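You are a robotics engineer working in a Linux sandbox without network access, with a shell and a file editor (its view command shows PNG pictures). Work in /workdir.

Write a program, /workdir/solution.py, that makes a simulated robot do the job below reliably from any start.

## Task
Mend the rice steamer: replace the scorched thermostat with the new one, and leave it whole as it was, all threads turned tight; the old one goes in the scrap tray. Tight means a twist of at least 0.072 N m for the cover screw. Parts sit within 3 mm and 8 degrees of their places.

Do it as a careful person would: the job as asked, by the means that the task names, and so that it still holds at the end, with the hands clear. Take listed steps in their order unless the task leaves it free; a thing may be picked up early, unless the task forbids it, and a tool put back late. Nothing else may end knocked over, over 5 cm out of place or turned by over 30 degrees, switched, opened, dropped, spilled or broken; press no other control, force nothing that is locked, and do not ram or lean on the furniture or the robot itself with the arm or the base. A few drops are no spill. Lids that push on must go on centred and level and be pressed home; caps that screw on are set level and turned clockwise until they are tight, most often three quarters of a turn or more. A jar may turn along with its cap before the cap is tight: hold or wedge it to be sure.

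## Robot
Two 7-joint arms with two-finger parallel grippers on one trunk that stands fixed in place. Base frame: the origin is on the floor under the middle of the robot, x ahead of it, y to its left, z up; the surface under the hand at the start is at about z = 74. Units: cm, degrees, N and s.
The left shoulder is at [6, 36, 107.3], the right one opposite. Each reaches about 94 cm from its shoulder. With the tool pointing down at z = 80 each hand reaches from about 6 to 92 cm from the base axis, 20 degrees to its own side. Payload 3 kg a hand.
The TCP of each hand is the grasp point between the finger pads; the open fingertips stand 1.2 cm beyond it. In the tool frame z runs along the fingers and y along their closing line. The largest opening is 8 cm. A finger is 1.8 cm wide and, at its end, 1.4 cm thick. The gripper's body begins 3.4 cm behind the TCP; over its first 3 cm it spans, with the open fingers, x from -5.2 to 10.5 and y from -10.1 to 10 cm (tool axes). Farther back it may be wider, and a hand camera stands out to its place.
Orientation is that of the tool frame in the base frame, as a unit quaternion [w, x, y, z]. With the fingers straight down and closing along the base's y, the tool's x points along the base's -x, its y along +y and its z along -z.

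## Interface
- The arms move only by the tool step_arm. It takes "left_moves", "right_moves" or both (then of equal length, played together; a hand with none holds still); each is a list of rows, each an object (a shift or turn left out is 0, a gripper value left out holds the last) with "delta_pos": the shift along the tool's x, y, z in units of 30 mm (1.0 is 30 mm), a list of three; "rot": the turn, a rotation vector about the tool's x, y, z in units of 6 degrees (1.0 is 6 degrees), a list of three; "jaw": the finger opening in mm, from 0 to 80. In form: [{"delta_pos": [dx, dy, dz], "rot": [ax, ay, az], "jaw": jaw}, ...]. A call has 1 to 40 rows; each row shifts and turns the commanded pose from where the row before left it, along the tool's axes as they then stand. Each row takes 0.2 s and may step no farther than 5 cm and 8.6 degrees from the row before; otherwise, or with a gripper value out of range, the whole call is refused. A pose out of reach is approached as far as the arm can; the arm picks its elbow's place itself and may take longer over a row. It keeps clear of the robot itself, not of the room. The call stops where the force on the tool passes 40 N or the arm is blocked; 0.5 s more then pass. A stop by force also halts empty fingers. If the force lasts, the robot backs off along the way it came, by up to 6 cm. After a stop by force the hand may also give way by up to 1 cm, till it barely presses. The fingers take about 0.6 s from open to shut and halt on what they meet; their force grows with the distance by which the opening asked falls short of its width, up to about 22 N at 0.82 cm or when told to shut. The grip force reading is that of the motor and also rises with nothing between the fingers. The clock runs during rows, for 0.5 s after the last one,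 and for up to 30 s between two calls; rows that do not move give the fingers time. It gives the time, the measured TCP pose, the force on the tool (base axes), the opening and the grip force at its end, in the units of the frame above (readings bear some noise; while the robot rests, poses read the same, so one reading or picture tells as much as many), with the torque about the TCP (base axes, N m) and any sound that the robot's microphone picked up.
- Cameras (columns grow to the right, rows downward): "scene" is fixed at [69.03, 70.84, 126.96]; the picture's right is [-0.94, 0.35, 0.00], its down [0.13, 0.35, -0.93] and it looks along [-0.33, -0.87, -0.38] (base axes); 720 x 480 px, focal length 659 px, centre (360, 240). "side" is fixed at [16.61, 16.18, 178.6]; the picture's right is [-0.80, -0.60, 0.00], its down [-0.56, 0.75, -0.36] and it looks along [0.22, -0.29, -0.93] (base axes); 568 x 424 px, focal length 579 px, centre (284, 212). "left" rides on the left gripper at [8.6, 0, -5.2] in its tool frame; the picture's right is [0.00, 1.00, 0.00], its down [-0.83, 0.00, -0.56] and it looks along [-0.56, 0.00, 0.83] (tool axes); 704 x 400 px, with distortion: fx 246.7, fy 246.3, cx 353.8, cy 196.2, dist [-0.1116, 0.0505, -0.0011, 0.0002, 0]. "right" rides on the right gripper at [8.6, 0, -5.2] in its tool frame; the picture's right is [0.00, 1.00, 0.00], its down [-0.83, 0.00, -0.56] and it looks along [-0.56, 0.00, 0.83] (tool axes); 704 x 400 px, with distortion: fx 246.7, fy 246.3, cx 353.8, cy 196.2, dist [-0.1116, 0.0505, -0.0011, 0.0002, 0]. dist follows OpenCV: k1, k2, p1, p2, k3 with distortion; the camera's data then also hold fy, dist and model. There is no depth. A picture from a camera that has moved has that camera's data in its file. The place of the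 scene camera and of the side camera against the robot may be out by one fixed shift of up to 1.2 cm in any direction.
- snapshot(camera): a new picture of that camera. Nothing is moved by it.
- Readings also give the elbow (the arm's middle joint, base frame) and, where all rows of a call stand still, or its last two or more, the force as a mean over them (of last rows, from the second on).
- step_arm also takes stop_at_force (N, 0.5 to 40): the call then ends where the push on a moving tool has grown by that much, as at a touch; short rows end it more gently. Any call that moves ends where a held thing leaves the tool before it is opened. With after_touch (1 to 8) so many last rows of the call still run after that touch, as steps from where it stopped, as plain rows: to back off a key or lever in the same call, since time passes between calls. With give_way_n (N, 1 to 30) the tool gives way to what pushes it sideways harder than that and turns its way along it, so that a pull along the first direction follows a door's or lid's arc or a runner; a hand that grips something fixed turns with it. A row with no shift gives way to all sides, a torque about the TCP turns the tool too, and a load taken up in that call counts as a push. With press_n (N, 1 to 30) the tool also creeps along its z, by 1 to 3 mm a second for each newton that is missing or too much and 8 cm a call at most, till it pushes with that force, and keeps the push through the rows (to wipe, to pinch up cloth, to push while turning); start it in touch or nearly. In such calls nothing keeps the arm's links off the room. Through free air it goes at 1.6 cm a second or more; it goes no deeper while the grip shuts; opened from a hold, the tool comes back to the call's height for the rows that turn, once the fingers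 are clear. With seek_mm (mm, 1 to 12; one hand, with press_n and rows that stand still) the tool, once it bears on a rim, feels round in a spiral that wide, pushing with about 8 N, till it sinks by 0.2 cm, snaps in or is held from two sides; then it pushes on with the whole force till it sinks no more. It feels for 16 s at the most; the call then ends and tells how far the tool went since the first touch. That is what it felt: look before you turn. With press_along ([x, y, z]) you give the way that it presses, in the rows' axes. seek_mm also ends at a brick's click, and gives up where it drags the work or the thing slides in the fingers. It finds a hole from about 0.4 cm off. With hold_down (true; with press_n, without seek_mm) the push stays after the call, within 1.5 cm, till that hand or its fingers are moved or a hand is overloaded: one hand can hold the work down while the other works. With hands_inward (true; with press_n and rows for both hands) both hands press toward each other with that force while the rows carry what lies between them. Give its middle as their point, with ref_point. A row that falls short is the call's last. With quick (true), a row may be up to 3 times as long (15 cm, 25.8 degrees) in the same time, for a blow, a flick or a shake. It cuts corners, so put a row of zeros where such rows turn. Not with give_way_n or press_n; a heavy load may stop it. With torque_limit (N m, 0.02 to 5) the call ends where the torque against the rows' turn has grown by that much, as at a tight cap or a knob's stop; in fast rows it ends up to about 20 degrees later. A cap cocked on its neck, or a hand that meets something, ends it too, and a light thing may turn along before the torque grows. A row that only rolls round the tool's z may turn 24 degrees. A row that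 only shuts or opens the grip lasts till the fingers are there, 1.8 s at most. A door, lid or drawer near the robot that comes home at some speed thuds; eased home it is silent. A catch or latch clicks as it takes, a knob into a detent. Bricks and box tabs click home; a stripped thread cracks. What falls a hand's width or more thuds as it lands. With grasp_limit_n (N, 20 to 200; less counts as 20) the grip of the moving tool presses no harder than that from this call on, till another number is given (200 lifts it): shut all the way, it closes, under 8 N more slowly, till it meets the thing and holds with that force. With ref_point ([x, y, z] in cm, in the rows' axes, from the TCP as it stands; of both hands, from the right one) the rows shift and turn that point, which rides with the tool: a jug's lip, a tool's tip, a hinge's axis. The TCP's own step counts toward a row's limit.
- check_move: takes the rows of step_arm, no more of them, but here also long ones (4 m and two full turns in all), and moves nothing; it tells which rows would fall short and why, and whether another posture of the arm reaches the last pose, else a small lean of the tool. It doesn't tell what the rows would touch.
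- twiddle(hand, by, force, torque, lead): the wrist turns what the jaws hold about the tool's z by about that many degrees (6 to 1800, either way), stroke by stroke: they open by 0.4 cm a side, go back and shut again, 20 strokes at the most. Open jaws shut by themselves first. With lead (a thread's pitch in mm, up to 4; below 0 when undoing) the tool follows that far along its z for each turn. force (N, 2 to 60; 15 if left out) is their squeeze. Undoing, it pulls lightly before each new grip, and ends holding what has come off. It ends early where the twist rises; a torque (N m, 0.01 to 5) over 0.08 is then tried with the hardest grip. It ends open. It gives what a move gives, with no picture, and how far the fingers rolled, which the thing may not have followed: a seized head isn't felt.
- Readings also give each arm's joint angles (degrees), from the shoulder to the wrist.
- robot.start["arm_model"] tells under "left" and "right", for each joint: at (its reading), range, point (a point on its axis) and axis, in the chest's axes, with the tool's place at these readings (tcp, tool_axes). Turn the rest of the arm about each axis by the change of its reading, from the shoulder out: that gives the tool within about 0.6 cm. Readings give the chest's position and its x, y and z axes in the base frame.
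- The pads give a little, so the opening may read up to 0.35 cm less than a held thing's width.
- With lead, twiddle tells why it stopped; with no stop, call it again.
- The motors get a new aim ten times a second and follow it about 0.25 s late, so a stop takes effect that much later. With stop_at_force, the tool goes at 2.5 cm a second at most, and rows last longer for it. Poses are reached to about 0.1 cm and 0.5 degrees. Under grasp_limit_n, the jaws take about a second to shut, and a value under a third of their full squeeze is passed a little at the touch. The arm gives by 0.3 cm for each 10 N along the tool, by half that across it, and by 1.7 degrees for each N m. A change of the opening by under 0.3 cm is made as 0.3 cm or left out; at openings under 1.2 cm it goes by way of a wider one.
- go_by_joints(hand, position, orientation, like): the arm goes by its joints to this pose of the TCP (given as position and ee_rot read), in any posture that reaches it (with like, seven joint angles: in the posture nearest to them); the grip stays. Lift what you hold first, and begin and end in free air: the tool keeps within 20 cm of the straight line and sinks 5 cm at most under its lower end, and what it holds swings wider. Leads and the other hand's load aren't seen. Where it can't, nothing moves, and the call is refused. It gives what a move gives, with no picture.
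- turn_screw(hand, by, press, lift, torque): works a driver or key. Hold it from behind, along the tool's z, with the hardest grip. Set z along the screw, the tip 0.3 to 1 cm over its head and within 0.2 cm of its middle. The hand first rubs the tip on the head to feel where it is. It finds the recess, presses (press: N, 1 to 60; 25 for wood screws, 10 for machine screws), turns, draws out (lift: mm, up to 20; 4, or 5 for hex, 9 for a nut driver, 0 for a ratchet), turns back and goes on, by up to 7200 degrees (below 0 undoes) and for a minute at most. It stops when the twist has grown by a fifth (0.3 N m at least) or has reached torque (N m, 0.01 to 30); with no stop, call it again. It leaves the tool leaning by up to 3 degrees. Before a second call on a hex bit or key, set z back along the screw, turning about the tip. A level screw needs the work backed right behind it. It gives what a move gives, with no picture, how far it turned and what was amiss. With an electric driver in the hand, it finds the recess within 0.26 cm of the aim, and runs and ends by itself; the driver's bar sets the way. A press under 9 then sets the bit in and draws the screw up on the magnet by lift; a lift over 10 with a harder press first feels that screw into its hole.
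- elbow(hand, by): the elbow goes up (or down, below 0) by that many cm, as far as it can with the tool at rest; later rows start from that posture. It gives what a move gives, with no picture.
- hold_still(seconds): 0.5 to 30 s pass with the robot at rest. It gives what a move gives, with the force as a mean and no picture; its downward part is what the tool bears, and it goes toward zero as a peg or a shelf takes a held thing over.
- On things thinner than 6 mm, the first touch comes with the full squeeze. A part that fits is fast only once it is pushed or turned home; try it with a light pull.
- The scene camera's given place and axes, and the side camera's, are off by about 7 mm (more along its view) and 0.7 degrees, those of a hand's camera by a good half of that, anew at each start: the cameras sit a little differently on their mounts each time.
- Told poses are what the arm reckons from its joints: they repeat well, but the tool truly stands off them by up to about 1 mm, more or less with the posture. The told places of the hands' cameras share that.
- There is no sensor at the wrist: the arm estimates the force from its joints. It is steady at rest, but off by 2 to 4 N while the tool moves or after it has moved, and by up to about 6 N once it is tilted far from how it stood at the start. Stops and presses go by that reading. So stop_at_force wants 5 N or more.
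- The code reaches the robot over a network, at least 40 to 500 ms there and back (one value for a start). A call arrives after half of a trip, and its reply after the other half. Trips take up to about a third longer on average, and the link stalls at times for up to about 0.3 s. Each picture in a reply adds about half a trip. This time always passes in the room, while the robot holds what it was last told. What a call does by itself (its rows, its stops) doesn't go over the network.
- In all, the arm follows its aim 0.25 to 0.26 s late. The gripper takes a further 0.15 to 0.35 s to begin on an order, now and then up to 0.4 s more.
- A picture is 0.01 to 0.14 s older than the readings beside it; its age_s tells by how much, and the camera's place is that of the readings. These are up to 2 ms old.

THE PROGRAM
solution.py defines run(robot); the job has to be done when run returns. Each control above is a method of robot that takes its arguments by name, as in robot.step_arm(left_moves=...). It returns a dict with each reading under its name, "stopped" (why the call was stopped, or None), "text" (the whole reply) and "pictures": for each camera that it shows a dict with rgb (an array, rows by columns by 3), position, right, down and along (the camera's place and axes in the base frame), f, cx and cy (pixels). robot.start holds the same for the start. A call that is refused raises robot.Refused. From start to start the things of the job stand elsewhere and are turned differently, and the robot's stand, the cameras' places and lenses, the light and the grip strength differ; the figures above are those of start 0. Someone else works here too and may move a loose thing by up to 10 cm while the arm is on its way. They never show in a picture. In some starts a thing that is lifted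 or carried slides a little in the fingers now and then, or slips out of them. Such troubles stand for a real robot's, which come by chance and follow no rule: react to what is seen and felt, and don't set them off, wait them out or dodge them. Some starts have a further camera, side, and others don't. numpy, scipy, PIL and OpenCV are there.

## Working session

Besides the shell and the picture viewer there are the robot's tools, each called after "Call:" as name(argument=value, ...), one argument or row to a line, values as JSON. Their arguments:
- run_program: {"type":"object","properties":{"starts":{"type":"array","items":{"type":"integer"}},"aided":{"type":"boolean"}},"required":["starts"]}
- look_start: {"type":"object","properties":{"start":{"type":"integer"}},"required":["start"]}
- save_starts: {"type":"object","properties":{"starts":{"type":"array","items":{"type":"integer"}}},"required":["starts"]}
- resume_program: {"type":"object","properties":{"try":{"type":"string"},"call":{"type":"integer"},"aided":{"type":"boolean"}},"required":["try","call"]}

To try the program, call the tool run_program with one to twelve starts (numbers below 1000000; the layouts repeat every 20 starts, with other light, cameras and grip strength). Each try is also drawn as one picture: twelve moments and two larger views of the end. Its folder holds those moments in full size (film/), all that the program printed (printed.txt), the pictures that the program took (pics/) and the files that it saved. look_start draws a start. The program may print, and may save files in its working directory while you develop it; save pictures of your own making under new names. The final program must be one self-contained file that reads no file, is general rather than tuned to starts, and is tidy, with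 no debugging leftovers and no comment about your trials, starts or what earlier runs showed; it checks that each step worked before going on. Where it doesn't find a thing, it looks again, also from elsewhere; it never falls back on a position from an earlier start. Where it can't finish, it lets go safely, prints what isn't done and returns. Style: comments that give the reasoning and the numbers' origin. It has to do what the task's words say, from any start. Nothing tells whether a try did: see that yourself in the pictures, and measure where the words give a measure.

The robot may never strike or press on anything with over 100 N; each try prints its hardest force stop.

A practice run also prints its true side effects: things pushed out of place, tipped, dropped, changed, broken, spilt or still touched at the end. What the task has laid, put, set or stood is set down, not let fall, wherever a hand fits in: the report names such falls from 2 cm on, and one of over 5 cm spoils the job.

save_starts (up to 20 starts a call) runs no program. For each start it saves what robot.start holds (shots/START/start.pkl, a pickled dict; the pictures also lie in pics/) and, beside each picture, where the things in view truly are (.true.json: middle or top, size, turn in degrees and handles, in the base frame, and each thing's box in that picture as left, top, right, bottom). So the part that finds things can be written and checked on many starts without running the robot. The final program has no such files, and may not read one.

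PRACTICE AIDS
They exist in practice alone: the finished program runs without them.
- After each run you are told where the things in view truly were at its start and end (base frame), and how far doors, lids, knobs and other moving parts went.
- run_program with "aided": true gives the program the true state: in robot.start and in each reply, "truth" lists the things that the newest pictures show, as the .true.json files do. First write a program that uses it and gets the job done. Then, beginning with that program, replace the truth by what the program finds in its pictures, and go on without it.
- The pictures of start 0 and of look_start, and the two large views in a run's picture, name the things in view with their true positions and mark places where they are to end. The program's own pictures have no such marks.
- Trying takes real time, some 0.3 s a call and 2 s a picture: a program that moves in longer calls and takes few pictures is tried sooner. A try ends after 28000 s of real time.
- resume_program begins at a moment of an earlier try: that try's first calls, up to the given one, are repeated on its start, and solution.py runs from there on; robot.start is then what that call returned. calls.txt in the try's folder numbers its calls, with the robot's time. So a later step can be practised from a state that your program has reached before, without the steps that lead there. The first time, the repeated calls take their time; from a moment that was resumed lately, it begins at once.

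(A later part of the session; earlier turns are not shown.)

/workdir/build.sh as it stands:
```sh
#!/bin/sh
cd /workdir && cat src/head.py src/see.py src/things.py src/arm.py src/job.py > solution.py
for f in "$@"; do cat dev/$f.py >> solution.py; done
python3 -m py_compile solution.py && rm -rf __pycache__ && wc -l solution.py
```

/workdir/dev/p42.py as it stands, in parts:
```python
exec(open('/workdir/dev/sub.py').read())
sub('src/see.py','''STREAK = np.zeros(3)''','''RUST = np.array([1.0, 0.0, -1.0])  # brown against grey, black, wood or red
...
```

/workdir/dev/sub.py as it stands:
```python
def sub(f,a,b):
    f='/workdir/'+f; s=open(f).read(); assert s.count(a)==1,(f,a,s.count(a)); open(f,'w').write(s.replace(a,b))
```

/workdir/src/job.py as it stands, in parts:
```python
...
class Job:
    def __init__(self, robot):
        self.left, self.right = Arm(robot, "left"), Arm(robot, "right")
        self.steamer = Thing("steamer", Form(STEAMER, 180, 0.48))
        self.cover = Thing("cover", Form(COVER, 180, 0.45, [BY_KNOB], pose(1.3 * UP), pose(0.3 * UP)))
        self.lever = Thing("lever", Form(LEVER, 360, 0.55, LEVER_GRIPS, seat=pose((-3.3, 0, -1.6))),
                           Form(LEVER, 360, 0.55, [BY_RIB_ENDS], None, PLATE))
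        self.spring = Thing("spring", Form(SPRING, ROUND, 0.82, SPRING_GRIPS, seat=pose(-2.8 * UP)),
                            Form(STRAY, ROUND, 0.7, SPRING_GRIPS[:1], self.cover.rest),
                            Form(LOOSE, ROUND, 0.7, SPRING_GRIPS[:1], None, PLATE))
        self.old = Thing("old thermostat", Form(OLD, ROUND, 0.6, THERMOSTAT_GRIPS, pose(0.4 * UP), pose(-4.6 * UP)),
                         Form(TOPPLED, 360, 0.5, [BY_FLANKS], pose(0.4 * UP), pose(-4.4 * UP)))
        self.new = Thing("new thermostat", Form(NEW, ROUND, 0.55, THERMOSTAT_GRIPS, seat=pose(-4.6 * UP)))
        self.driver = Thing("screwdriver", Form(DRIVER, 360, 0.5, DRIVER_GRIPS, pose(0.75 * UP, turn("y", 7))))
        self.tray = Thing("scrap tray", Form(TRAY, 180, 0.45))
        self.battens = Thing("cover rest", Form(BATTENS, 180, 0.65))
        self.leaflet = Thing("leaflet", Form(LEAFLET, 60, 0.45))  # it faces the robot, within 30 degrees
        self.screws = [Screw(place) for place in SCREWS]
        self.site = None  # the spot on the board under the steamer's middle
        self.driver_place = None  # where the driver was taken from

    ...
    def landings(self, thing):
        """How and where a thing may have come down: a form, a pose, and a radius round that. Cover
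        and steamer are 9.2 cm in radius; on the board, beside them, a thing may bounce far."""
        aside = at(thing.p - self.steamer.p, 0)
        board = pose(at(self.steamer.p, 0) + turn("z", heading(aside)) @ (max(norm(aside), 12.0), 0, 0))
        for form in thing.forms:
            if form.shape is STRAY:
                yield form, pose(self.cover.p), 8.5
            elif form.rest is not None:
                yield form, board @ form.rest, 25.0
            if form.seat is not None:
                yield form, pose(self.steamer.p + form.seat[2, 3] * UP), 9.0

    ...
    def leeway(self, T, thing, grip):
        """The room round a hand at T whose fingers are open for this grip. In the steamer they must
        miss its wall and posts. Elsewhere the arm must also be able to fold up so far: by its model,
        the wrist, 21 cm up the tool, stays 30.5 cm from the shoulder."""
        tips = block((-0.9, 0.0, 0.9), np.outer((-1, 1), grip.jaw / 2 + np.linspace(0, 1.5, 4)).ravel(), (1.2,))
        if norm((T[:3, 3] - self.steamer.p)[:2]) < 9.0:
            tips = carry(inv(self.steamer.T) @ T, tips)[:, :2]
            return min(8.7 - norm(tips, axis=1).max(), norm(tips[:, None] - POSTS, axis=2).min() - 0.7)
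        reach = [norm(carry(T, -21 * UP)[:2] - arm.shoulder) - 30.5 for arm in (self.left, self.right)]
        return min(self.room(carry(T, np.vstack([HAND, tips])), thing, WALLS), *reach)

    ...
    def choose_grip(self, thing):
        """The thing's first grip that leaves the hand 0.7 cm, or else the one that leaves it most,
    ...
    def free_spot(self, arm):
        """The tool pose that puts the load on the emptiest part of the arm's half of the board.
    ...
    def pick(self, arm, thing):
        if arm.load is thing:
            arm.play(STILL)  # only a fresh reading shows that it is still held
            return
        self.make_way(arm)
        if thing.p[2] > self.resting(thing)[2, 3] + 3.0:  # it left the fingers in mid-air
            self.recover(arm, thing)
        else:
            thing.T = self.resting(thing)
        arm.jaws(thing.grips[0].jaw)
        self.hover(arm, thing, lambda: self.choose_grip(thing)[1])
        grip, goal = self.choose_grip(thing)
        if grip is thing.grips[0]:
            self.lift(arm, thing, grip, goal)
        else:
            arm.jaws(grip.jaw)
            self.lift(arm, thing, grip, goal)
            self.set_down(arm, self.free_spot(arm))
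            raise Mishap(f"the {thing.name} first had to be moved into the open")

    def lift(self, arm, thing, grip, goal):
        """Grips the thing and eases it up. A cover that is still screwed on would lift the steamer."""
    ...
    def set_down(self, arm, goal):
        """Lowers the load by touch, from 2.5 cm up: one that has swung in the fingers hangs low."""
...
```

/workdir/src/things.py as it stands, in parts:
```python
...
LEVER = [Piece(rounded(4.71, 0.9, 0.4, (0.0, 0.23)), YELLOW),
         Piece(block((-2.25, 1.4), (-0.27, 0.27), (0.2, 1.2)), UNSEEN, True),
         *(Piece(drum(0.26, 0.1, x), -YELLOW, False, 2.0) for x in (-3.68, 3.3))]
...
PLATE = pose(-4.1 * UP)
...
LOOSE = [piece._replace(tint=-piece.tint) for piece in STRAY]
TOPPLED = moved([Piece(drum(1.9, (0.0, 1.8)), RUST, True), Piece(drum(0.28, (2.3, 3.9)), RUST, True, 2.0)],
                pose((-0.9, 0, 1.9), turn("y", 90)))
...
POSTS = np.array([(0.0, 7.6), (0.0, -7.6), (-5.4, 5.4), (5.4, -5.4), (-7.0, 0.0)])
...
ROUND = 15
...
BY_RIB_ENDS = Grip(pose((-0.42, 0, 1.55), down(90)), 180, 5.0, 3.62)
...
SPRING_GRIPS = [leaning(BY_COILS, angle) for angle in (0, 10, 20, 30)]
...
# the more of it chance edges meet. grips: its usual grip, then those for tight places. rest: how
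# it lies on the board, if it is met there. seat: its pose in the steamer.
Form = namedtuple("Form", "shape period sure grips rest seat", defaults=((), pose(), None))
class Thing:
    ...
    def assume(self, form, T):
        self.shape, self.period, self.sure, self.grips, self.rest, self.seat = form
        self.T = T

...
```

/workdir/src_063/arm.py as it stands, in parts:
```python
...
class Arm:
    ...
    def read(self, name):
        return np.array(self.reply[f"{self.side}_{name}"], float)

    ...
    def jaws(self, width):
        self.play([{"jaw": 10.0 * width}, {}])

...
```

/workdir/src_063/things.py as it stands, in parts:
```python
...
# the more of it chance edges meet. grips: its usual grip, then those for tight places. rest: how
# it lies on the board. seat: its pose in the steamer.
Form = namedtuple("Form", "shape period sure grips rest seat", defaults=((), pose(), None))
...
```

```bash
cd /workdir && cat > /tmp/ed.py <<'EOF'
exec(open('/workdir/dev/sub.py').read())
sub('src/job.py', '''                           Form(LEVER, 360, 0.55, [BY_RIB_ENDS], None, PLATE))''',
 '''                           Form(LEVER, 360, 0.55, [BY_RIB_ENDS], seat=PLATE))''')
sub('src/job.py', '''Form(LOOSE, ROUND, 0.7, SPRING_GRIPS[:1], None, PLATE))''', '''Form(LOOSE, ROUND, 0.7, SPRING_GRIPS[:1], seat=PLATE))''')
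sub('src/job.py', '''            elif form.rest is not None:
''', '''            elif form.seat is not PLATE:
''')
sub('src/things.py', '''# it lies on the board, if it is met there. seat: its pose in the steamer.''', '''# it lies on the board. seat: its pose in the steamer.''')
sub('src/job.py', '''        grip, goal = self.choose_grip(thing)
        if grip is thing.grips[0]:
            self.lift(arm, thing, grip, goal)
        else:
            arm.jaws(grip.jaw)
            self.lift(arm, thing, grip, goal)
            self.set_down(arm, self.free_spot(arm))
''', '''        grip, goal = self.choose_grip(thing)
        if grip is not thing.grips[0]:
            arm.jaws(grip.jaw)
        self.lift(arm, thing, grip, goal)
        if thing.shape is not TOPPLED:  # the other forms only tell where a thing lay
            thing.assume(thing.forms[0], thing.T)
        if grip is not thing.grips[0]:
            self.set_down(arm, self.free_spot(arm))
''')
sub('src/job.py', '''            return min(8.7 - norm(tips, axis=1).max(), norm(tips[:, None] - POSTS, axis=2).min() - 0.7)
''', '''            hub = norm(tips, axis=1).min() - 1.9 if thing.seat is PLATE else np.inf
            return min(8.7 - norm(tips, axis=1).max(), norm(tips[:, None] - POSTS, axis=2).min() - 0.7, hub)
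''')
EOF
python3 /tmp/ed.py && cat dev/e2.py | head -40 && ./build.sh
```

```text
import sys; sys.path.insert(0,'/workdir/dev')
from pk import *
for f in ('head','see','things','arm','job'): exec(open('/workdir/src/%s.py'%f).read())
np.set_printoptions(precision=2,suppress=True,linewidth=200)
def get(run,s,pat):
    D=[loadpk(f) for f in sorted(glob.glob('/workdir/runs/%s_start%d/%s.pkl'%(run,s,pat)))]
    for d in D: d['v']=View(d['pic'],d['tool'],d['seat'],d['mount'],d['gap'])
    return D
def draw(v,thing,T,scale=2,crop=None,reach=2.5,mask=False,centre=None):
    im=cv2.resize(np.clip(v.rgb,0,255).astype(np.uint8),None,fx=scale,fy=scale,interpolation=cv2.INTER_CUBIC)
    if mask:
        m=cv2.resize(v.clear,None,fx=scale,fy=scale,interpolation=cv2.INTER_NEAREST); im[m==0]=im[m==0]*[1,0.6,1]
    P=np.zeros((0,2))
    if thing is not None:
        pts,n,uv,trust,w=v.edges(thing,T,reach); P=v.pixels(carry(T,pts)) if len(pts) else P
        for a,b,t in zip(P,uv,trust):
            ok=t>0.5 and np.linalg.norm(a-b)<1
            q=np.round((a+0.5)*scale-0.5).astype(int); cv2.circle(im,tuple(map(int,q)),1 if scale>2 else 0,(0,255,255) if ok else (255,0,255),-1)
    if crop:
        c=(v.pixels(centre) if centre is not None else v.pixels(T[:3,3]) if not len(P) else (P.min(0)+P.max(0))/2)*scale; w,h=crop
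        im=cv2.getRectSubPix(im,(int(w*scale),int(h*scale)),(float(round(c[0])),float(round(c[1]))))
    return im
def top(v,c,half,cell,grid=1):
    g,im,ok=v.from_above(np.array(c,float),half,cell); im=np.clip(im,0,255).astype(np.uint8)[::-1].copy(); n=im.shape[0]
    if grid:
        for x in np.arange(-int(half/grid)*grid,half,grid):
            for y in np.arange(-int(half/grid)*grid,half,grid):
                cv2.circle(im,(int(round((x+half)/cell)),n-1-int(round((y+half)/cell))),2 if abs(x)<1e-6 or abs(y)<1e-6 else 1,(0,255,255),-1)
    return im
import pickle
MOUNTS=pickle.load(open('/workdir/dev/mounts.pkl','rb'))
def old(s,pat,floor=75.2):
    D=views(s,pat,'022')
    for d in D:
        pic=d['pic']; tool=pose(d['p']-floor*UP,d['R']); lens=pose(pic['position']-floor*UP,np.column_stack([pic[k] for k in('right','down','along')]))
        d['tool']=tool; d['seat']=inv(tool)@lens; d['mount']=np.array(MOUNTS[s,d['side'][0]][0]); d['v']=View(pic,tool,d['seat'],d['mount'],d['gap'])
    return D
1338 solution.py
```

```bash
cd /workdir && (for a in "253 v076 5 spring" "254 v082 5 spring" "255 v074 5 spring" "255 v095 5 spring" "252 v082 5 spring"; do python3 dev/t_rec.py 063 $a; done > /tmp/a.txt 2>&1 &) ; for a in "259 v085 5 spring" "252 v058 5 lever" "259 v057 5 lever" "253 v050 5 lever" "258 v059 5 lever"; do python3 dev/t_rec.py 063 $a; done > /tmp/b.txt 2>&1; sleep 20; cat /tmp/a.txt /tmp/b.txt | sed 's/  */ /g' | cut -c1-220
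```

```text
== 063 253 spring last [57.85 8.35 20.64] steamer [57.76 8.3 14.6 ]
v076 tcp [64. 8. 28.] | [64.7 16. 0. ] l0 -0.17 | [59.2 15.5 11.8] l0 -0.31 | [56.5 29.3 1.3] l0 -0.25 | [57.6 11.6 10.5] l0 +0.02 2s ([57.7, 11.5, 86.9], 33)
v077 tcp [66. 0. 28.] | [50.6 19.9 0. ] l0 -0.31 | [55.7 0.8 11.8] l0 -0.29 | [56.3 24.4 1.3] l0 -0.19 | [57.5 11.9 10.5] l0 -0.01 2s ([57.7, 11.5, 86.9], 33)
v078 tcp [67. 17. 28.] | [59.1 18.5 0. ] l0 -0.11 | [56.5 16. 11.8] l0 -0.30 | [57.4 34.4 1.3] l0 -0.17 | [57.6 11.6 10.5] l0 -0.15 2s ([57.7, 11.5, 86.9], 33)
v079 tcp [71. 11. 28.] | [52. 17.1 0. ] l0 -0.26 | [50.4 12.5 11.8] l0 -0.29 | [62.9 28.6 1.3] l0 -0.18 | [57.5 11.5 10.5] l0 +0.02 2s ([57.7, 11.5, 86.9], 33)
v080 tcp [52. 8. 28.] | [68.6 30.4 0. ] l0 -0.21 | [52.9 2.3 11.8] l0 -0.32 | [62.7 27.9 1.3] l0 -0.21 | [57.9 11.5 10.5] l0 +0.00 2s ([57.7, 11.5, 86.9], 33)
== 063 254 spring last [57.98 8.35 20.62] steamer [57.99 8.43 14.6 ]
v082 tcp [64. 8. 28.] | [66.3 2.4 0. ] l0 -0.21 | [50.8 10.5 11.8] l0 -0.31 | [56.5 29.5 1.3] l0 -0.17 | [57.9 11.8 10.5] l0 +0.30 2s ([57.9, 11.7, 86.6], 14)
v083 tcp [66. 1. 28.] | [63.5 19.3 0. ] l0 -0.24 | [63.7 3.4 11.8] l0 -0.25 | [56.3 24.5 1.3] l0 -0.19 | [57.9 11.9 10.5] l0 +0.05 2s ([57.9, 11.7, 86.6], 14)
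v084 tcp [67. 17. 28.] | [59.2 18.7 0. ] l0 -0.06 | [58.1 11.9 11.8] l0 -0.14 | [59.1 35.7 1.3] l0 -0.17 | [57.9 11.7 10.5] l0 +0.08 2s ([57.9, 11.7, 86.6], 14)
v085 tcp [71. 11. 28.] | [56.4 -2.9 0. ] l0 -0.28 | [58.2 11.8 11.8] l0 -0.13 | [64.3 30.6 1.3] l0 -0.15 | [57.9 11.8 10.5] l0 +0.01 2s ([57.9, 11.7, 86.6], 14)
v086 tcp [52. 8. 28.] | [49.5 5.3 0. ] l0 -0.16 | [57.3 15.8 11.8] l0 -0.30 | [63.5 29. 1.3] l0 -0.21 | [57.4 7.9 10.5] l0 -0.19 2s ([57.9, 11.7, 86.6], 14)
== 063 255 spring last [52.82 3.54 25.58] steamer [52.84 3.54 14.6 ]
v074 tcp [59. 4. 28.] | [52.5 3.2 0. ] l0 -0.29x | [52.7 3.8 11.8] l0 -0.26 | [51.6 24.5 1.3] l0 -0.28 | [54.3 11.1 10.5] l0 -0.17 2s ([52.9, 3.6, 87.6], 0)
v075 tcp [62. -6. 28.] | [51.1 7.9 0. ] l0 -0.08x | [59.6 -0.4 11.8] l0 -0.25 | [49.1 21.5 1.3] l0 -0.22 | [52.3 -4.1 10.5] l0 -0.14 2s ([52.9, 3.6, 87.6], 0)
v076 tcp [62. 13. 28.] | [54.1 13.7 0. ] l0 -0.17 | [52.6 3.1 11.8] l0 -0.27 | [54.2 30.6 1.3] l0 -0.14 | [52.3 4.2 10.5] l0 -0.19 2s ([52.9, 3.6, 87.6], 0)
v077 tcp [68. 4. 28.] | [48.1 3.4 0. ] l0 -0.20x | [59.1 -1.1 11.8] l0 -0.28 | [56.5 22.7 1.3] l0 -0.22 | [52.4 11.6 10.5] l0 -0.20 2s ([52.9, 3.6, 87.6], 0)
v078 tcp [47. 3. 28.] | [44.1 0.2 0. ] l0 -0.14 | [47.7 -2.3 11.8] l0 -0.34 | [59.2 24.9 1.3] l0 -0.23 | [52.1 3.3 10.5] l0 -0.21 2s ([52.9, 3.6, 87.6], 0)
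== 063 255 spring last [52.8 3.65 20.62] steamer [52.97 3.62 14.6 ]
v095 tcp [59. 4. 28.] | [51. 13.6 0. ] l0 -0.24 | [52.8 3.7 11.8] l0 -0.08 | [55.4 18.2 1.3] l0 -0.29 | [52.8 3.7 10.5] l0 -0.10 2s ([52.9, 3.6, 87.6], 0)
v096 tcp [62. -5. 28.] | [54.2 -6.7 0. ] l0 -0.11 | [52.8 3.6 11.8] l0 +0.18 | [50.7 19.9 1.3] l0 -0.27 | [52.6 4.1 10.5] l0 -0.08 1s ([52.9, 3.6, 87.6], 0)
v097 tcp [62. 13. 28.] | [51.3 13.7 0. ] l0 -0.15 | [52.8 3.7 11.8] l0 -0.03 | [54.3 30.6 1.3] l0 -0.18 | [52.6 3.2 10.5] l0 -0.05 2s ([52.9, 3.6, 87.6], 0)
v098 tcp [68. 4. 28.] | [46.6 13.3 0. ] l0 -0.21 | [52.8 3.6 11.8] l0 -0.10 | [55.4 22.5 1.3] l0 -0.22 | [52.3 3.6 10.5] l0 -0.12 2s ([52.9, 3.6, 87.6], 0)
v099 tcp [47. 4. 28.] | [44.1 -0. 0. ] l0 -0.14 | [47.5 -2.1 11.8] l0 -0.35 | [59.2 24.9 1.3] l0 -0.24 | [52. 3.5 10.5] l0 -0.06 2s ([52.9, 3.6, 87.6], 0)
== 063 252 spring last [56.38 25.57 26.16] steamer [57.78 3.47 14.6 ]
v082 tcp [62. 26. 28.] | [59.2 13. 0. ] l0 -0.15 | [58. 3.3 11.8] l0 -0.33 | [56.5 23.8 1.3] l0 +0.05 | [57.8 2.4 10.5] l0 -0.23 2s ([56.6, 23.9, 77.1], 0)
v083 tcp [65. 17. 28.] | [56.2 13.4 0. ] l0 -0.10 | [57.6 3.3 11.8] l0 -0.32 | [56.3 23.9 1.3] l0 +0.01 | [57. 3.7 10.5] l0 -0.29 2s ([56.6, 23.9, 77.1], 0)
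v084 tcp [65. 35. 28.] | [67.9 24.4 0. ] l0 -0.17 | [57.6 3.2 11.8] l0 -0.34 | [56.4 23.7 1.3] l0 +0.09 | [50.2 3.2 10.5] l0 -0.16 2s ([56.6, 23.9, 77.1], 0)
v085 tcp [71. 26. 28.] | [58.9 13. 0. ] l0 -0.21 | [57.5 3.4 11.8] l0 -0.33 | [56.4 23.8 1.3] l0 +0.24 | [51.3 0.1 10.5] l0 -0.23 2s ([56.6, 23.9, 77.1], 0)
v086 tcp [50. 26. 28.] | [59.6 13. 0. ] l0 -0.23 | [57.7 3.2 11.8] l0 -0.23 | [56.5 23.8 1.3] l0 +0.28 | [58.3 2.4 10.5] l0 -0.22 2s ([56.6, 23.9, 77.1], 0)
== 063 259 spring last [52.33 32.57 26.37] steamer [47.96 13.57 14.6 ]
v085 tcp [58. 33. 28.] | [46.4 23.2 0. ] l0 -0.17 | [41.7 18.6 11.8] l0 -0.25 | [51.9 30.6 1.3] l0 +0.07 | [47.7 12.7 10.5] l0 -0.16 2s ([51.9, 30.7, 77.1], 0)
v086 tcp [61. 24. 28.] | [46.3 23.6 0. ] l0 -0.12 | [43.3 19.3 11.8] l0 -0.16 | [50.2 40.5 1.3] l0 -0.16 | [47.4 13. 10.5] l0 -0.26 2s ([51.9, 30.7, 77.1], 0)
v087 tcp [61. 42. 28.] | [42.2 38.3 0. ] l0 -0.25 | [47.8 13.4 11.8] l0 -0.44 | [51.9 30.6 1.3] l0 +0.15 | [47.2 13.6 10.5] l0 -0.27 2s ([51.9, 30.7, 77.1], 0)
v088 tcp [67. 32. 28.] | [46.1 23.2 0. ] l0 -0.18 | [49.9 7.3 11.8] l0 -0.43 | [51.8 30.6 1.3] l0 +0.23 | [48.6 13. 10.5] l0 -0.20 2s ([51.9, 30.7, 77.1], 0)
v089 tcp [46. 33. 28.] | [46.8 23.2 0. ] l0 -0.19 | [48. 13.2 11.8] l0 -0.36 | [52. 30.6 1.3] l0 +0.27 | [48.2 12.6 10.5] l0 -0.21 2s ([51.9, 30.7, 77.1], 0)
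== 063 252 lever last [55.79 -3.67 20.39] steamer [57.8 3.47 14.6 ]
v058 tcp [62. -4. 28.] | [52.8 1.9 0. ] l0 -0.14x | [54.8 0.1 13. ] l0 -0.00 | [55.1 0.5 10.5] l0 +0.34 3s ([55.2, 0.3, 86.8], 16)
v059 tcp [ 65. -13. 28.] | [55. 5.5 0. ] l0 -0.09x | [54.9 -0.6 13. ] l0 +0.01 | [55. 0.5 10.5] l0 +0.04 3s ([55.2, 0.3, 86.8], 16)
v060 tcp [65. 3. 28.] | [55.1 -0.9 0. ] l0 -0.10x | [55. 0.5 13. ] l0 -0.19 | [55. 0.4 10.5] l0 +0.38 3s ([55.2, 0.3, 86.8], 16)
v061 tcp [65. 2. 28.] | [51.1 -0.6 0. ] l0 -0.05x | [55. 0.5 13. ] l0 -0.14 | [54.9 0.4 10.5] l0 +0.31 3s ([55.2, 0.3, 86.8], 16)
v062 tcp [50. -4. 28.] | [58.4 2.6 0. ] l0 -0.04x | [54.7 0. 13. ] l0 +0.09 | [56. 0.5 10.5] l0 +0.17 3s ([55.2, 0.3, 86.8], 16)
== 063 259 lever last [44.77 13.58 20.42] steamer [47.98 13.55 14.6 ]
v057 tcp [51. 14. 28.] | [46.6 18.8 0. ] l0 -0.09x | [46.5 16.7 13. ] l0 -0.05 | [45.2 17. 10.5] l0 +0.23 3s ([45.1, 16.9, 86.3], 0)
v058 tcp [54. 5. 28.] | [47.1 21.9 0. ] l0 -0.08x | [46.7 15.9 13. ] l0 -0.06 | [45.2 17. 10.5] l0 +0.34 3s ([45.1, 16.9, 86.3], 0)
v059 tcp [54. 18. 28.] | [43.9 16.2 0. ] l0 -0.14x | [46.7 17.2 13. ] l0 +0.01 | [45.2 17. 10.5] l0 +0.38 3s ([45.1, 16.9, 86.3], 0)
v060 tcp [55. 17. 28.] | [45.4 17.4 0. ] l0 -0.16x | [46.7 17.1 13. ] l0 +0.06 | [45.2 17. 10.5] l0 +0.23 3s ([45.1, 16.9, 86.3], 0)
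v061 tcp [39. 14. 28.] | [49.8 16.9 0. ] l0 -0.05x | [45.4 16.4 13. ] l0 -0.15 | [46. 16.9 10.5] l0 +0.08 3s ([45.1, 16.9, 86.3], 0)
== 063 253 lever last [ 59.29 -16.45 20.6 ] steamer [57.82 8.34 14.6 ]
v050 tcp [ 65. -16. 28.] | [ 59. -16.8 0. ] l0 -0.07 | [57.1 13.8 13. ] l0 -0.27 | [59.4 7.7 10.5] l0 -0.44 3s ([59.2, -16.5, 75.8], 0)
v051 tcp [ 68. -25. 28.] | [ 59.2 -16.5 0. ] l0 -0.26 | [54.2 -0. 13. ] l0 -0.39x | [59.2 7.8 10.5] l0 -0.49 3s ([59.2, -16.5, 75.8], 0)
v052 tcp [68. -7. 28.] | [ 59. -16.5 0. ] l0 +0.27 | [51.7 12. 13. ] l0 -0.30 | [62.2 0.6 10.5] l0 -0.36 3s ([59.2, -16.5, 75.8], 0)
v053 tcp [ 71. -13. 28.] | [ 59.1 -16.5 0. ] l0 +0.17 | [57.1 14.1 13. ] l0 -0.30 | [53.7 0.6 10.5] l0 -0.38 3s ([59.2, -16.5, 75.8], 0)
v054 tcp [ 53. -17. 28.] | [ 59. -16.6 0. ] l0 +0.28 | [61.3 13.8 13. ] l0 -0.29 | [56.5 7.9 10.5] l0 -0.44 3s ([59.2, -16.5, 75.8], 0)
== 063 258 lever last [56.75 -2.17 20.52] steamer [57.95 8.43 14.6 ]
v059 tcp [63. -2. 28.] | [52.3 1.2 0. ] l0 -0.07 | [56.5 -0.1 13. ] l0 +0.05 | [56.8 0.1 10.5] l0 +0.11 3s ([56.2, -0.3, 90.4], 0)
v060 tcp [ 66. -11. 28.] | [50.4 6.5 0. ] l0 -0.01x | [54.3 0.5 13. ] l0 -0.08 | [54.6 1.5 10.5] l0 -0.12 3s ([56.2, -0.3, 90.4], 0)
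v061 tcp [66. 1. 28.] | [50.8 -1. 0. ] l0 -0.17 | [56.2 -0.4 13. ] l0 +0.09x | [57.6 -0.5 10.5] l0 -0.04 3s ([56.2, -0.3, 90.4], 0)
v062 tcp [66. 1. 28.] | [50.8 -1. 0. ] l0 -0.21 | [56.1 -0.6 13. ] l0 -0.02x | [56.2 -0.6 10.5] l0 +0.06x 3s ([56.2, -0.3, 90.4], 0)
v063 tcp [51. -2. 28.] | [60.7 0.5 0. ] l0 +0.04x | [56.8 -0.1 13. ] l0 +0.27 | [57.6 -0. 10.5] l0 +0.10 3s ([56.2, -0.3, 90.4], 0)
```

```bash
cd /workdir && python3 dev/t_rec.py 063 253 v049 1 lever | sed 's/  */ /g'; for r in $(ls runs | cut -d_ -f1 | sort -u); do n=$(ls -d runs/${r}_* | wc -l); h=$(grep -l "development harness" runs/${r}_*/solution.py 2>/dev/null | wc -l); if [ $n -ge 6 ] && [ $h -eq 0 ]; then echo "$r n=$n mended=$(grep -l 'is mended' runs/${r}_*/printed.txt | wc -l) $(grep -h -o 'the [a-z ]* slipped' runs/${r}_*/printed.txt | sort | uniq -c | tr -s ' ' | tr '\n' ';')"; fi; done
```

```text
== 063 253 lever last [54.52 8.33 13. ] steamer [57.82 8.34 14.6 ]
v049 tcp [54. 8. 20.] | [62.3 6.9 0. ] l0 +0.02x | [54.5 8.3 13. ] l0 +0.15 | [57.2 8.2 10.5] l0 -0.02 3s ([54.6, 8.4, 88.8], 0)
022 n=12 mended=0 
026 n=12 mended=10  1 the cover slipped;
029 n=12 mended=10 
031 n=12 mended=12  1 the cover slipped; 1 the lever slipped; 1 the screwdriver slipped;
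033 n=12 mended=10  3 the lever slipped; 1 the new thermostat slipped; 2 the old thermostat slipped;
038 n=12 mended=6  1 the screwdriver slipped;
040 n=12 mended=9 
041 n=12 mended=11  1 the old thermostat slipped; 1 the screwdriver slipped;
049 n=12 mended=9  1 the cover slipped; 1 the lever slipped; 1 the screwdriver slipped; 1 the spring slipped;
055 n=12 mended=11  1 the lever slipped; 2 the new thermostat slipped; 1 the old thermostat slipped; 1 the spring slipped;
056 n=12 mended=8  1 the cover slipped; 1 the new thermostat slipped; 1 the screwdriver slipped; 1 the spring slipped;
059 n=12 mended=12  1 the cover slipped; 1 the lever slipped; 2 the screwdriver slipped;
060 n=12 mended=11  1 the cover slipped; 2 the screwdriver slipped;
061 n=8 mended=7  2 the new thermostat slipped; 2 the screwdriver slipped; 1 the spring slipped;
062 n=12 mended=10  1 the cover slipped; 1 the old thermostat slipped; 2 the screwdriver slipped;
```

```bash
cd /workdir && ./build.sh hooks drop dB
```

```text
1493 solution.py
```

Call:
run_program(
  starts=[252,253,254,259,255,400,401,402,403,404,405,406],
  aided=true,
)

```text
start 252: the program ran to its end; ended at 1262 s after 728 calls; force stops 0; side effects: rc worn was dropped, not set down; picture: runs/064_start252/film.png
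truly, at the start (base frame, cm): new thermostat middle [66.1, -15.6, 77.1], turned -145.0 degrees; rice steamer bottom cover middle [57.8, 3.5, 90.7], turned -90.0 degrees; cover screw middle [57.8, 11.1, 89.9], turned -90.0 degrees; cover screw middle [57.8, -4.1, 89.9], turned -90.0 degrees; scrap top [47.8, -22.0, 75.6], turned -90.0 degrees; upturned rice steamer middle [56.7, 3.5, 82.9], turned -90.0 degrees; rice steamer job board middle [54.8, 3.5, 75.1], turned -90.0 degrees; rice steamer leaflet middle [85.3, -24.2, 87.3], turned -95.0 degrees; stubby screwdriver middle [41.8, -5.0, 76.8], turned -90.0 degrees; scrap tray middle [47.8, -22.0, 76.6], turned -90.0 degrees
truly, at the end (base frame, cm): new thermostat middle [57.8, 3.5, 87.1], turned -145.0 degrees; thermostat spring middle [57.2, 16.6, 75.8], turned 75.0 degrees; switch lever middle [60.9, -28.4, 75.8], turned -90.0 degrees; rice steamer bottom cover middle [60.2, 27.0, 77.1], turned -90.0 degrees; scorched thermostat middle [48.0, -21.9, 77.5], turned -91.0 degrees; scrap top [47.8, -22.0, 75.6], turned -90.0 degrees; stubby screwdriver middle [41.6, -4.6, 76.8], turned -91.0 degrees; scrap tray middle [47.8, -22.0, 76.6], turned -90.0 degrees; rice steamer job board middle [54.8, 3.5, 75.1], turned -90.0 degrees; upturned rice steamer middle [56.8, 3.4, 82.9], turned -90.0 degrees
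take_out_lever  ok t=549..660
take_out_spring  ok t=660..814
scrap_old  ok t=814..929
put_in new thermostat ok t=929..1025
put_back_spring  FAIL the spring cannot be found t=1025..1092
_lift_driver  ok t=1137..1211

start 253: the program ran to its end; ended at 1327 s after 773 calls; force stops 0; side effects: none; picture: runs/064_start253/film.png
truly, at the start (base frame, cm): new thermostat middle [62.9, -12.9, 77.1], turned 127.0 degrees; rice steamer bottom cover middle [57.8, 8.5, 90.7], turned -90.0 degrees; cover screw middle [57.8, 16.1, 89.9], turned -90.0 degrees; cover screw middle [57.8, 0.9, 89.9], turned -90.0 degrees; scrap top [47.8, -17.0, 75.6], turned -90.0 degrees; upturned rice steamer middle [56.7, 8.5, 82.9], turned -90.0 degrees; rice steamer job board middle [54.8, 8.5, 75.1], turned -90.0 degrees; stubby screwdriver middle [41.8, 0.0, 76.8], turned -90.0 degrees; scrap tray middle [47.8, -17.0, 76.6], turned -90.0 degrees
truly, at the end (base frame, cm): new thermostat middle [57.9, 8.4, 87.1], turned 143.0 degrees; thermostat spring middle [57.8, 8.4, 87.6], turned -178.0 degrees; switch lever middle [55.6, 5.1, 86.3], turned -91.0 degrees; rice steamer bottom cover middle [60.2, 31.9, 77.1], turned -90.0 degrees; scorched thermostat middle [48.0, -17.0, 77.5], turned -91.0 degrees; scrap top [47.8, -17.0, 75.6], turned -90.0 degrees; scrap tray middle [47.8, -17.0, 76.6], turned -90.0 degrees; rice steamer leaflet middle [87.0, -20.2, 87.3], turned -83.0 degrees; upturned rice steamer middle [56.8, 8.4, 82.9], turned -90.0 degrees; stubby screwdriver middle [41.9, -0.3, 76.8], turned -91.0 degrees
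take_out_lever  ok t=557..729
put_in lever FAIL the fingers were stopped short of the lever t=995..1195
_lift_driver  FAIL the right hand was stopped on its way t=1205..1300

start 254: the program ran to its end; ended at 866 s after 495 calls; force stops 0; side effects: rc worn was dropped, not set down; picture: runs/064_start254/film.png
truly, at the start (base frame, cm): new thermostat middle [65.8, -10.8, 77.1], turned -66.0 degrees; rice steamer bottom cover middle [57.8, 8.5, 90.7], turned -90.0 degrees; cover screw middle [57.8, 16.1, 89.9], turned -90.0 degrees; cover screw middle [57.8, 0.9, 89.9], turned -90.0 degrees; scrap top [53.3, -15.5, 75.6], turned -177.0 degrees; upturned rice steamer middle [56.7, 8.5, 82.9], turned -90.0 degrees; rice steamer job board middle [54.8, 8.5, 75.1], turned -90.0 degrees; scrap tray middle [53.3, -15.5, 76.6], turned -177.0 degrees; stubby screwdriver middle [41.8, 0.0, 76.8], turned -90.0 degrees
truly, at the end (base frame, cm): new thermostat middle [65.8, -10.8, 77.1], turned -66.0 degrees; thermostat spring middle [46.9, 34.5, 75.8], turned -90.0 degrees; switch lever middle [62.8, -23.4, 75.8], turned -90.0 degrees; rice steamer bottom cover middle [60.2, 31.8, 77.1], turned -90.0 degrees; scorched thermostat middle [57.5, -8.1, 77.1], turned -64.0 degrees; scrap top [53.3, -15.5, 75.6], turned -177.0 degrees; scrap tray middle [53.3, -15.5, 76.6], turned -177.0 degrees; upturned rice steamer middle [56.8, 8.5, 82.9], turned -90.0 degrees; rice steamer leaflet middle [88.2, -13.9, 87.3], turned -85.0 degrees
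scrap_old  FAIL the old thermostat cannot be found t=631..728
_lift_driver  FAIL the screwdriver cannot be found t=790..860

start 259: the program ran to its end; ended at 1737 s after 914 calls; force stops 0; side effects: none; picture: runs/064_start259/film.png
truly, at the start (base frame, cm): new thermostat middle [55.7, -6.3, 77.1], turned -14.0 degrees; rice steamer bottom cover middle [47.8, 13.5, 90.7], turned -90.0 degrees; cover screw middle [47.8, 21.1, 89.9], turned -90.0 degrees; cover screw middle [47.8, 5.9, 89.9], turned -90.0 degrees; scrap top [37.8, -12.0, 75.6], turned -90.0 degrees; upturned rice steamer middle [46.7, 13.5, 82.9], turned -90.0 degrees; rice steamer leaflet middle [80.4, -8.7, 87.3], turned -90.0 degrees; rice steamer job board middle [44.8, 13.5, 75.1], turned -90.0 degrees; stubby screwdriver middle [31.8, 5.0, 76.8], turned -90.0 degrees
truly, at the end (base frame, cm): new thermostat middle [47.9, 13.7, 87.1], turned -14.0 degrees; rice steamer bottom cover middle [47.9, 13.6, 90.7], turned -89.0 degrees; cover screw middle [47.8, 21.2, 90.3], turned 162.0 degrees; cover screw middle [48.1, 6.0, 90.3], turned 131.0 degrees; scorched thermostat middle [37.9, -12.2, 77.5], turned -98.0 degrees; scrap top [37.6, -12.6, 75.6], turned -90.0 degrees; stubby screwdriver middle [32.3, 5.6, 76.8], turned -91.0 degrees; scrap tray middle [37.6, -12.6, 76.6], turned -90.0 degrees; rice steamer job board middle [44.8, 13.5, 75.1], turned -90.0 degrees; upturned rice steamer middle [46.9, 13.6, 82.9], turned -89.0 degrees
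take_off_cover  ok t=633..746
take_out_lever  ok t=746..937
scrap_old  ok t=971..1046
put_in new thermostat ok t=1046..1203
put_in lever ok t=1253..1386
_lift_driver  ok t=1491..1576
_lift_driver  ok t=1592..1720

start 255: the program ran to its end; ended at 863 s after 473 calls; force stops 0; side effects: none; picture: runs/064_start255/film.png
truly, at the start (base frame, cm): new thermostat middle [58.7, -15.7, 77.1], turned -111.0 degrees; rice steamer bottom cover middle [52.8, 3.5, 90.7], turned -90.0 degrees; cover screw middle [52.8, 11.1, 89.9], turned -90.0 degrees; cover screw middle [52.8, -4.1, 89.9], turned -90.0 degrees; scrap top [42.8, -22.0, 75.6], turned -90.0 degrees; scrap tray middle [42.8, -22.0, 76.6], turned -90.0 degrees; upturned rice steamer middle [51.7, 3.5, 82.9], turned -90.0 degrees; rice steamer job board middle [49.8, 3.5, 75.1], turned -90.0 degrees; stubby screwdriver middle [36.8, -5.0, 76.8], turned -90.0 degrees
truly, at the end (base frame, cm): new thermostat middle [58.7, -15.7, 77.1], turned -111.0 degrees; thermostat spring middle [52.9, 3.5, 87.6], turned -90.0 degrees; switch lever middle [49.6, 3.5, 88.8], turned -90.0 degrees; rice steamer bottom cover middle [54.9, 18.9, 82.8], turned -83.0 degrees; cover screw middle [53.2, 28.5, 75.6], turned 47.0 degrees; scorched thermostat middle [52.9, 3.5, 87.1], turned -90.0 degrees; scrap top [42.8, -22.0, 75.6], turned -90.0 degrees; scrap tray middle [42.8, -22.0, 76.6], turned -90.0 degrees; rice steamer leaflet middle [84.9, -25.2, 87.3], turned -102.0 degrees; upturned rice steamer middle [51.8, 3.5, 82.9], turned -90.0 degrees
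take_off_cover  FAIL the fingers did not close on the cover t=566..776
_lift_driver  FAIL the screwdriver cannot be found t=781..857

start 400: the program ran to its end; ended at 1099 s after 631 calls; force stops 0; side effects: none; picture: runs/064_start400/film.png
truly, at the start (base frame, cm): new thermostat middle [55.3, -11.5, 77.1], turned 156.0 degrees; rice steamer bottom cover middle [47.8, 8.5, 90.7], turned -90.0 degrees; cover screw middle [47.8, 16.1, 89.9], turned -90.0 degrees; cover screw middle [47.8, 0.9, 89.9], turned -90.0 degrees; scrap top [37.8, -17.0, 75.6], turned -90.0 degrees; rice steamer leaflet middle [75.1, -21.4, 87.3], turned -86.0 degrees; scrap tray middle [37.8, -17.0, 76.6], turned -90.0 degrees; upturned rice steamer middle [46.7, 8.5, 82.9], turned -90.0 degrees
truly, at the end (base frame, cm): new thermostat middle [56.3, 0.7, 77.1], turned 36.0 degrees; thermostat spring middle [38.8, 34.5, 75.8], turned -90.0 degrees; switch lever middle [50.8, -23.5, 75.8], turned -90.0 degrees; rice steamer bottom cover middle [50.3, 32.0, 77.1], turned -90.0 degrees; cover screw middle [50.4, 39.5, 76.3], turned 150.0 degrees; scorched thermostat middle [38.0, -16.8, 77.5], turned -91.0 degrees; scrap top [37.8, -17.0, 75.6], turned -90.0 degrees; rice steamer leaflet middle [75.1, -21.4, 87.3], turned -86.0 degrees; scrap tray middle [37.8, -17.0, 76.6], turned -90.0 degrees; upturned rice steamer middle [46.8, 8.4, 82.9], turned -90.0 degrees
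take_off_cover  ok t=508..567
take_out_lever  ok t=567..687
scrap_old  ok t=717..831
put_in new thermostat FAIL the new thermostat cannot be found t=831..913
_lift_driver  FAIL the right hand was stopped on its way t=981..1074

start 401: the program ran to its end; ended at 1023 s after 613 calls; force stops 0; side effects: none; picture: runs/064_start401/film.png
truly, at the start (base frame, cm): new thermostat middle [61.1, -8.1, 77.1], turned 111.0 degrees; rice steamer bottom cover middle [57.8, 8.5, 90.7], turned -90.0 degrees; cover screw middle [57.8, 16.1, 89.9], turned -90.0 degrees; cover screw middle [57.8, 0.9, 89.9], turned -90.0 degrees; scrap top [47.8, -17.0, 75.6], turned -90.0 degrees; upturned rice steamer middle [56.7, 8.5, 82.9], turned -90.0 degrees; scrap tray middle [47.8, -17.0, 76.6], turned -90.0 degrees; stubby screwdriver middle [41.8, 0.0, 76.8], turned -90.0 degrees; rice steamer job board middle [54.8, 8.5, 75.1], turned -90.0 degrees
truly, at the end (base frame, cm): new thermostat middle [57.9, 8.3, 87.1], turned 34.0 degrees; thermostat spring middle [47.1, 52.5, 74.6], turned -91.0 degrees; switch lever middle [60.9, -23.6, 75.8], turned -90.0 degrees; rice steamer bottom cover middle [60.3, 32.0, 77.1], turned -90.0 degrees; cover screw middle [60.3, 39.6, 76.3], turned 61.0 degrees; scorched thermostat middle [48.0, -17.1, 77.5], turned -91.0 degrees; scrap top [47.8, -17.0, 75.6], turned -90.0 degrees; scrap tray middle [47.8, -17.0, 76.6], turned -90.0 degrees; rice steamer leaflet middle [88.4, -17.3, 87.3], turned -95.0 degrees; upturned rice steamer middle [56.8, 8.4, 82.9], turned -90.0 degrees
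take_off_cover  ok t=501..557
take_out_lever  ok t=557..676
take_out_spring  FAIL the spring cannot be found t=676..756
scrap_old  ok t=759..875
put_in new thermostat ok t=875..961
_lift_driver  FAIL there is no room for a hand at the screwdriver t=961..1018

start 402: the program ran to its end; ended at 1495 s after 725 calls; force stops 0; side effects: none; picture: runs/064_start402/film.png
truly, at the start (base frame, cm): new thermostat middle [57.2, -5.2, 77.1], turned 92.0 degrees; rice steamer bottom cover middle [47.8, 13.5, 90.7], turned -90.0 degrees; cover screw middle [47.8, 21.1, 89.9], turned -90.0 degrees; cover screw middle [47.8, 5.9, 89.9], turned -90.0 degrees; scrap top [37.8, -12.0, 75.6], turned -90.0 degrees; scrap tray middle [37.8, -12.0, 76.6], turned -90.0 degrees; upturned rice steamer middle [46.7, 13.5, 82.9], turned -90.0 degrees; rice steamer leaflet middle [79.6, -13.9, 87.3], turned -99.0 degrees; stubby screwdriver middle [31.8, 5.0, 76.8], turned -90.0 degrees
truly, at the end (base frame, cm): new thermostat middle [47.9, 13.5, 87.1], turned 92.0 degrees; thermostat spring middle [50.4, 20.5, 86.3], turned 71.0 degrees; switch lever middle [50.8, -18.4, 75.8], turned -90.0 degrees; rice steamer bottom cover middle [50.3, 37.2, 77.1], turned -90.0 degrees; cover screw middle [50.3, 29.5, 76.3], turned 167.0 degrees; scorched thermostat middle [38.0, -11.9, 77.5], turned -89.0 degrees; scrap top [37.8, -12.0, 75.6], turned -90.0 degrees; rice steamer leaflet middle [79.6, -13.9, 87.3], turned -99.0 degrees; scrap tray middle [37.8, -12.0, 76.6], turned -90.0 degrees; stubby screwdriver middle [42.7, 11.7, 88.2], turned 141.0 degrees; upturned rice steamer middle [46.8, 13.4, 82.9], turned -90.0 degrees; rice steamer job board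 middle [44.8, 13.5, 75.1], turned -90.0 degrees
take_off_cover  ok t=609..733
take_out_lever  ok t=733..871
take_out_spring  ok t=871..929
scrap_old  ok t=929..1060
put_in new thermostat ok t=1060..1215
put_back_spring  FAIL the spring cannot be found t=1215..1287
_lift_driver  ok t=1293..1384
_lift_driver  FAIL the screwdriver cannot be found t=1401..1488

start 403: the program ran to its end; ended at 849 s after 452 calls; force stops 0; side effects: rc driver on the floor; picture: runs/064_start403/film.png
truly, at the start (base frame, cm): new thermostat middle [66.2, -14.9, 77.1], turned 36.0 degrees; rice steamer bottom cover middle [57.8, 3.5, 90.7], turned -90.0 degrees; cover screw middle [57.8, 11.1, 89.9], turned -90.0 degrees; cover screw middle [57.8, -4.1, 89.9], turned -90.0 degrees; scrap top [47.8, -22.0, 75.6], turned -90.0 degrees; scrap tray middle [47.8, -22.0, 76.6], turned -90.0 degrees; upturned rice steamer middle [56.7, 3.5, 82.9], turned -90.0 degrees; stubby screwdriver middle [41.8, -5.0, 76.8], turned -90.0 degrees; rice steamer job board middle [54.8, 3.5, 75.1], turned -90.0 degrees
truly, at the end (base frame, cm): new thermostat middle [66.2, -14.9, 77.1], turned 36.0 degrees; thermostat spring middle [57.9, 3.4, 87.6], turned -90.0 degrees; switch lever middle [54.6, 3.4, 88.8], turned -90.0 degrees; rice steamer bottom cover middle [58.2, 15.1, 84.3], turned -84.0 degrees; scorched thermostat middle [57.9, 3.4, 87.1], turned -90.0 degrees; scrap top [47.8, -22.0, 75.6], turned -90.0 degrees; scrap tray middle [47.8, -22.0, 76.6], turned -90.0 degrees; rice steamer leaflet middle [85.5, -24.0, 87.3], turned -94.0 degrees; upturned rice steamer middle [56.9, 3.4, 82.9], turned -90.0 degrees; rice steamer job board middle [54.8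, 3.5, 75.1], turned -90.0 degrees
take_off_cover  FAIL the fingers did not close on the cover t=525..755
_lift_driver  FAIL the screwdriver cannot be found t=762..843

start 404: the program ran to its end; ended at 1112 s after 557 calls; force stops 0; side effects: none; picture: runs/064_start404/film.png
truly, at the start (base frame, cm): new thermostat middle [69.1, -6.9, 77.1], turned 45.0 degrees; rice steamer bottom cover middle [57.8, 13.5, 90.7], turned -90.0 degrees; scrap top [47.8, -12.0, 75.6], turned -90.0 degrees; scrap tray middle [47.8, -12.0, 76.6], turned -90.0 degrees; upturned rice steamer middle [56.7, 13.5, 82.9], turned -90.0 degrees; rice steamer leaflet middle [84.0, -12.0, 87.3], turned -92.0 degrees; stubby screwdriver middle [41.8, 5.0, 76.8], turned -90.0 degrees
truly, at the end (base frame, cm): new thermostat middle [69.1, -6.9, 77.1], turned 45.0 degrees; thermostat spring middle [46.8, 39.5, 75.8], turned -90.0 degrees; switch lever middle [60.9, -18.5, 75.8], turned -90.0 degrees; rice steamer bottom cover middle [60.3, 36.9, 77.1], turned -90.0 degrees; scorched thermostat middle [48.6, -12.3, 77.5], turned 74.0 degrees; scrap top [47.8, -12.0, 75.6], turned -90.0 degrees; scrap tray middle [47.8, -12.0, 76.6], turned -90.0 degrees; upturned rice steamer middle [56.9, 13.4, 82.9], turned -90.0 degrees; stubby screwdriver middle [45.9, 16.8, 76.1], turned 59.0 degrees; rice steamer leaflet middle [84.0, -12.0, 87.3], turned -92.0 degrees; rice steamer job board middle [54.8, 13.5, 75.1], turned -90.0 degrees
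take_out_lever  ok t=620..769
scrap_old  FAIL the old thermostat cannot be found t=801..1013
_lift_driver  FAIL there is no room for a hand at the screwdriver t=1037..1105

start 405: the program ran to its end; ended at 1494 s after 813 calls; force stops 0; side effects: rc worn was dropped, not set down; picture: runs/064_start405/film.png
truly, at the start (base frame, cm): new thermostat middle [59.2, -11.9, 77.1], turned -19.0 degrees; rice steamer bottom cover middle [52.8, 8.5, 90.7], turned -90.0 degrees; cover screw middle [52.8, 16.1, 89.9], turned -90.0 degrees; cover screw middle [52.8, 0.9, 89.9], turned -90.0 degrees; scrap top [42.8, -17.0, 75.6], turned -90.0 degrees; upturned rice steamer middle [51.7, 8.5, 82.9], turned -90.0 degrees; rice steamer leaflet middle [85.7, -18.5, 87.3], turned -82.0 degrees; rice steamer job board middle [49.8, 8.5, 75.1], turned -90.0 degrees; scrap tray middle [42.8, -17.0, 76.6], turned -90.0 degrees; stubby screwdriver middle [36.8, 0.0, 76.8], turned -90.0 degrees
truly, at the end (base frame, cm): new thermostat middle [52.9, 8.4, 87.1], turned -15.0 degrees; rice steamer bottom cover middle [52.9, 8.5, 90.7], turned -90.0 degrees; cover screw middle [52.9, 16.1, 90.3], turned 151.0 degrees; cover screw middle [52.9, 0.9, 90.3], turned 36.0 degrees; scorched thermostat middle [43.1, -17.1, 77.5], turned -91.0 degrees; scrap top [42.8, -17.0, 75.6], turned -90.0 degrees; stubby screwdriver middle [37.1, 0.3, 76.1], turned -88.0 degrees; scrap tray middle [42.8, -17.0, 76.6], turned -90.0 degrees; rice steamer job board middle [49.8, 8.5, 75.1], turned -90.0 degrees; upturned rice steamer middle [51.8, 8.5, 82.9], turned -90.0 degrees
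take_out_lever  ok t=593..723
scrap_old  ok t=756..877
put_back_spring  ok t=925..1033
put_in lever ok t=1033..1160
_lift_driver  ok t=1262..1441

start 406: the program ran to its end; ended at 1359 s after 762 calls; force stops 0; side effects: rc worn was dropped, not set down; picture: runs/064_start406/film.png
truly, at the start (base frame, cm): new thermostat middle [69.5, -6.5, 77.1], turned -108.0 degrees; rice steamer bottom cover middle [57.8, 13.5, 90.7], turned -90.0 degrees; cover screw middle [57.8, 21.1, 89.9], turned -90.0 degrees; cover screw middle [57.8, 5.9, 89.9], turned -90.0 degrees; scrap top [47.8, -12.0, 75.6], turned -90.0 degrees; rice steamer leaflet middle [89.0, -15.5, 87.3], turned -99.0 degrees; upturned rice steamer middle [56.7, 13.5, 82.9], turned -90.0 degrees; scrap tray middle [47.8, -12.0, 76.6], turned -90.0 degrees; rice steamer job board middle [54.8, 13.5, 75.1], turned -90.0 degrees
truly, at the end (base frame, cm): new thermostat middle [57.8, 13.4, 87.1], turned -109.0 degrees; thermostat spring middle [57.7, 13.4, 87.6], turned -91.0 degrees; switch lever middle [56.3, 8.7, 86.3], turned 58.0 degrees; rice steamer bottom cover middle [60.2, 36.8, 77.1], turned -91.0 degrees; cover screw middle [60.3, 44.4, 76.3], turned 148.0 degrees; scorched thermostat middle [48.2, -12.1, 77.5], turned -135.0 degrees; scrap top [47.8, -12.0, 75.6], turned -90.0 degrees; stubby screwdriver middle [41.7, 4.8, 76.8], turned -89.0 degrees; scrap tray middle [47.8, -12.0, 76.6], turned -90.0 degrees; rice steamer job board middle [54.8, 13.5, 75.1], turned -90.0 degrees; upturned rice steamer middle [56.7, 13.4, 82.9], turned -90.0 degrees
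take_off_cover  ok t=543..606
take_out_spring  ok t=650..744
scrap_old  ok t=744..867
put_back_spring  ok t=912..1057
put_in lever FAIL the lever cannot be found t=1057..1155
_lift_driver  ok t=1205..1244
_lift_driver  ok t=1259..1344
```

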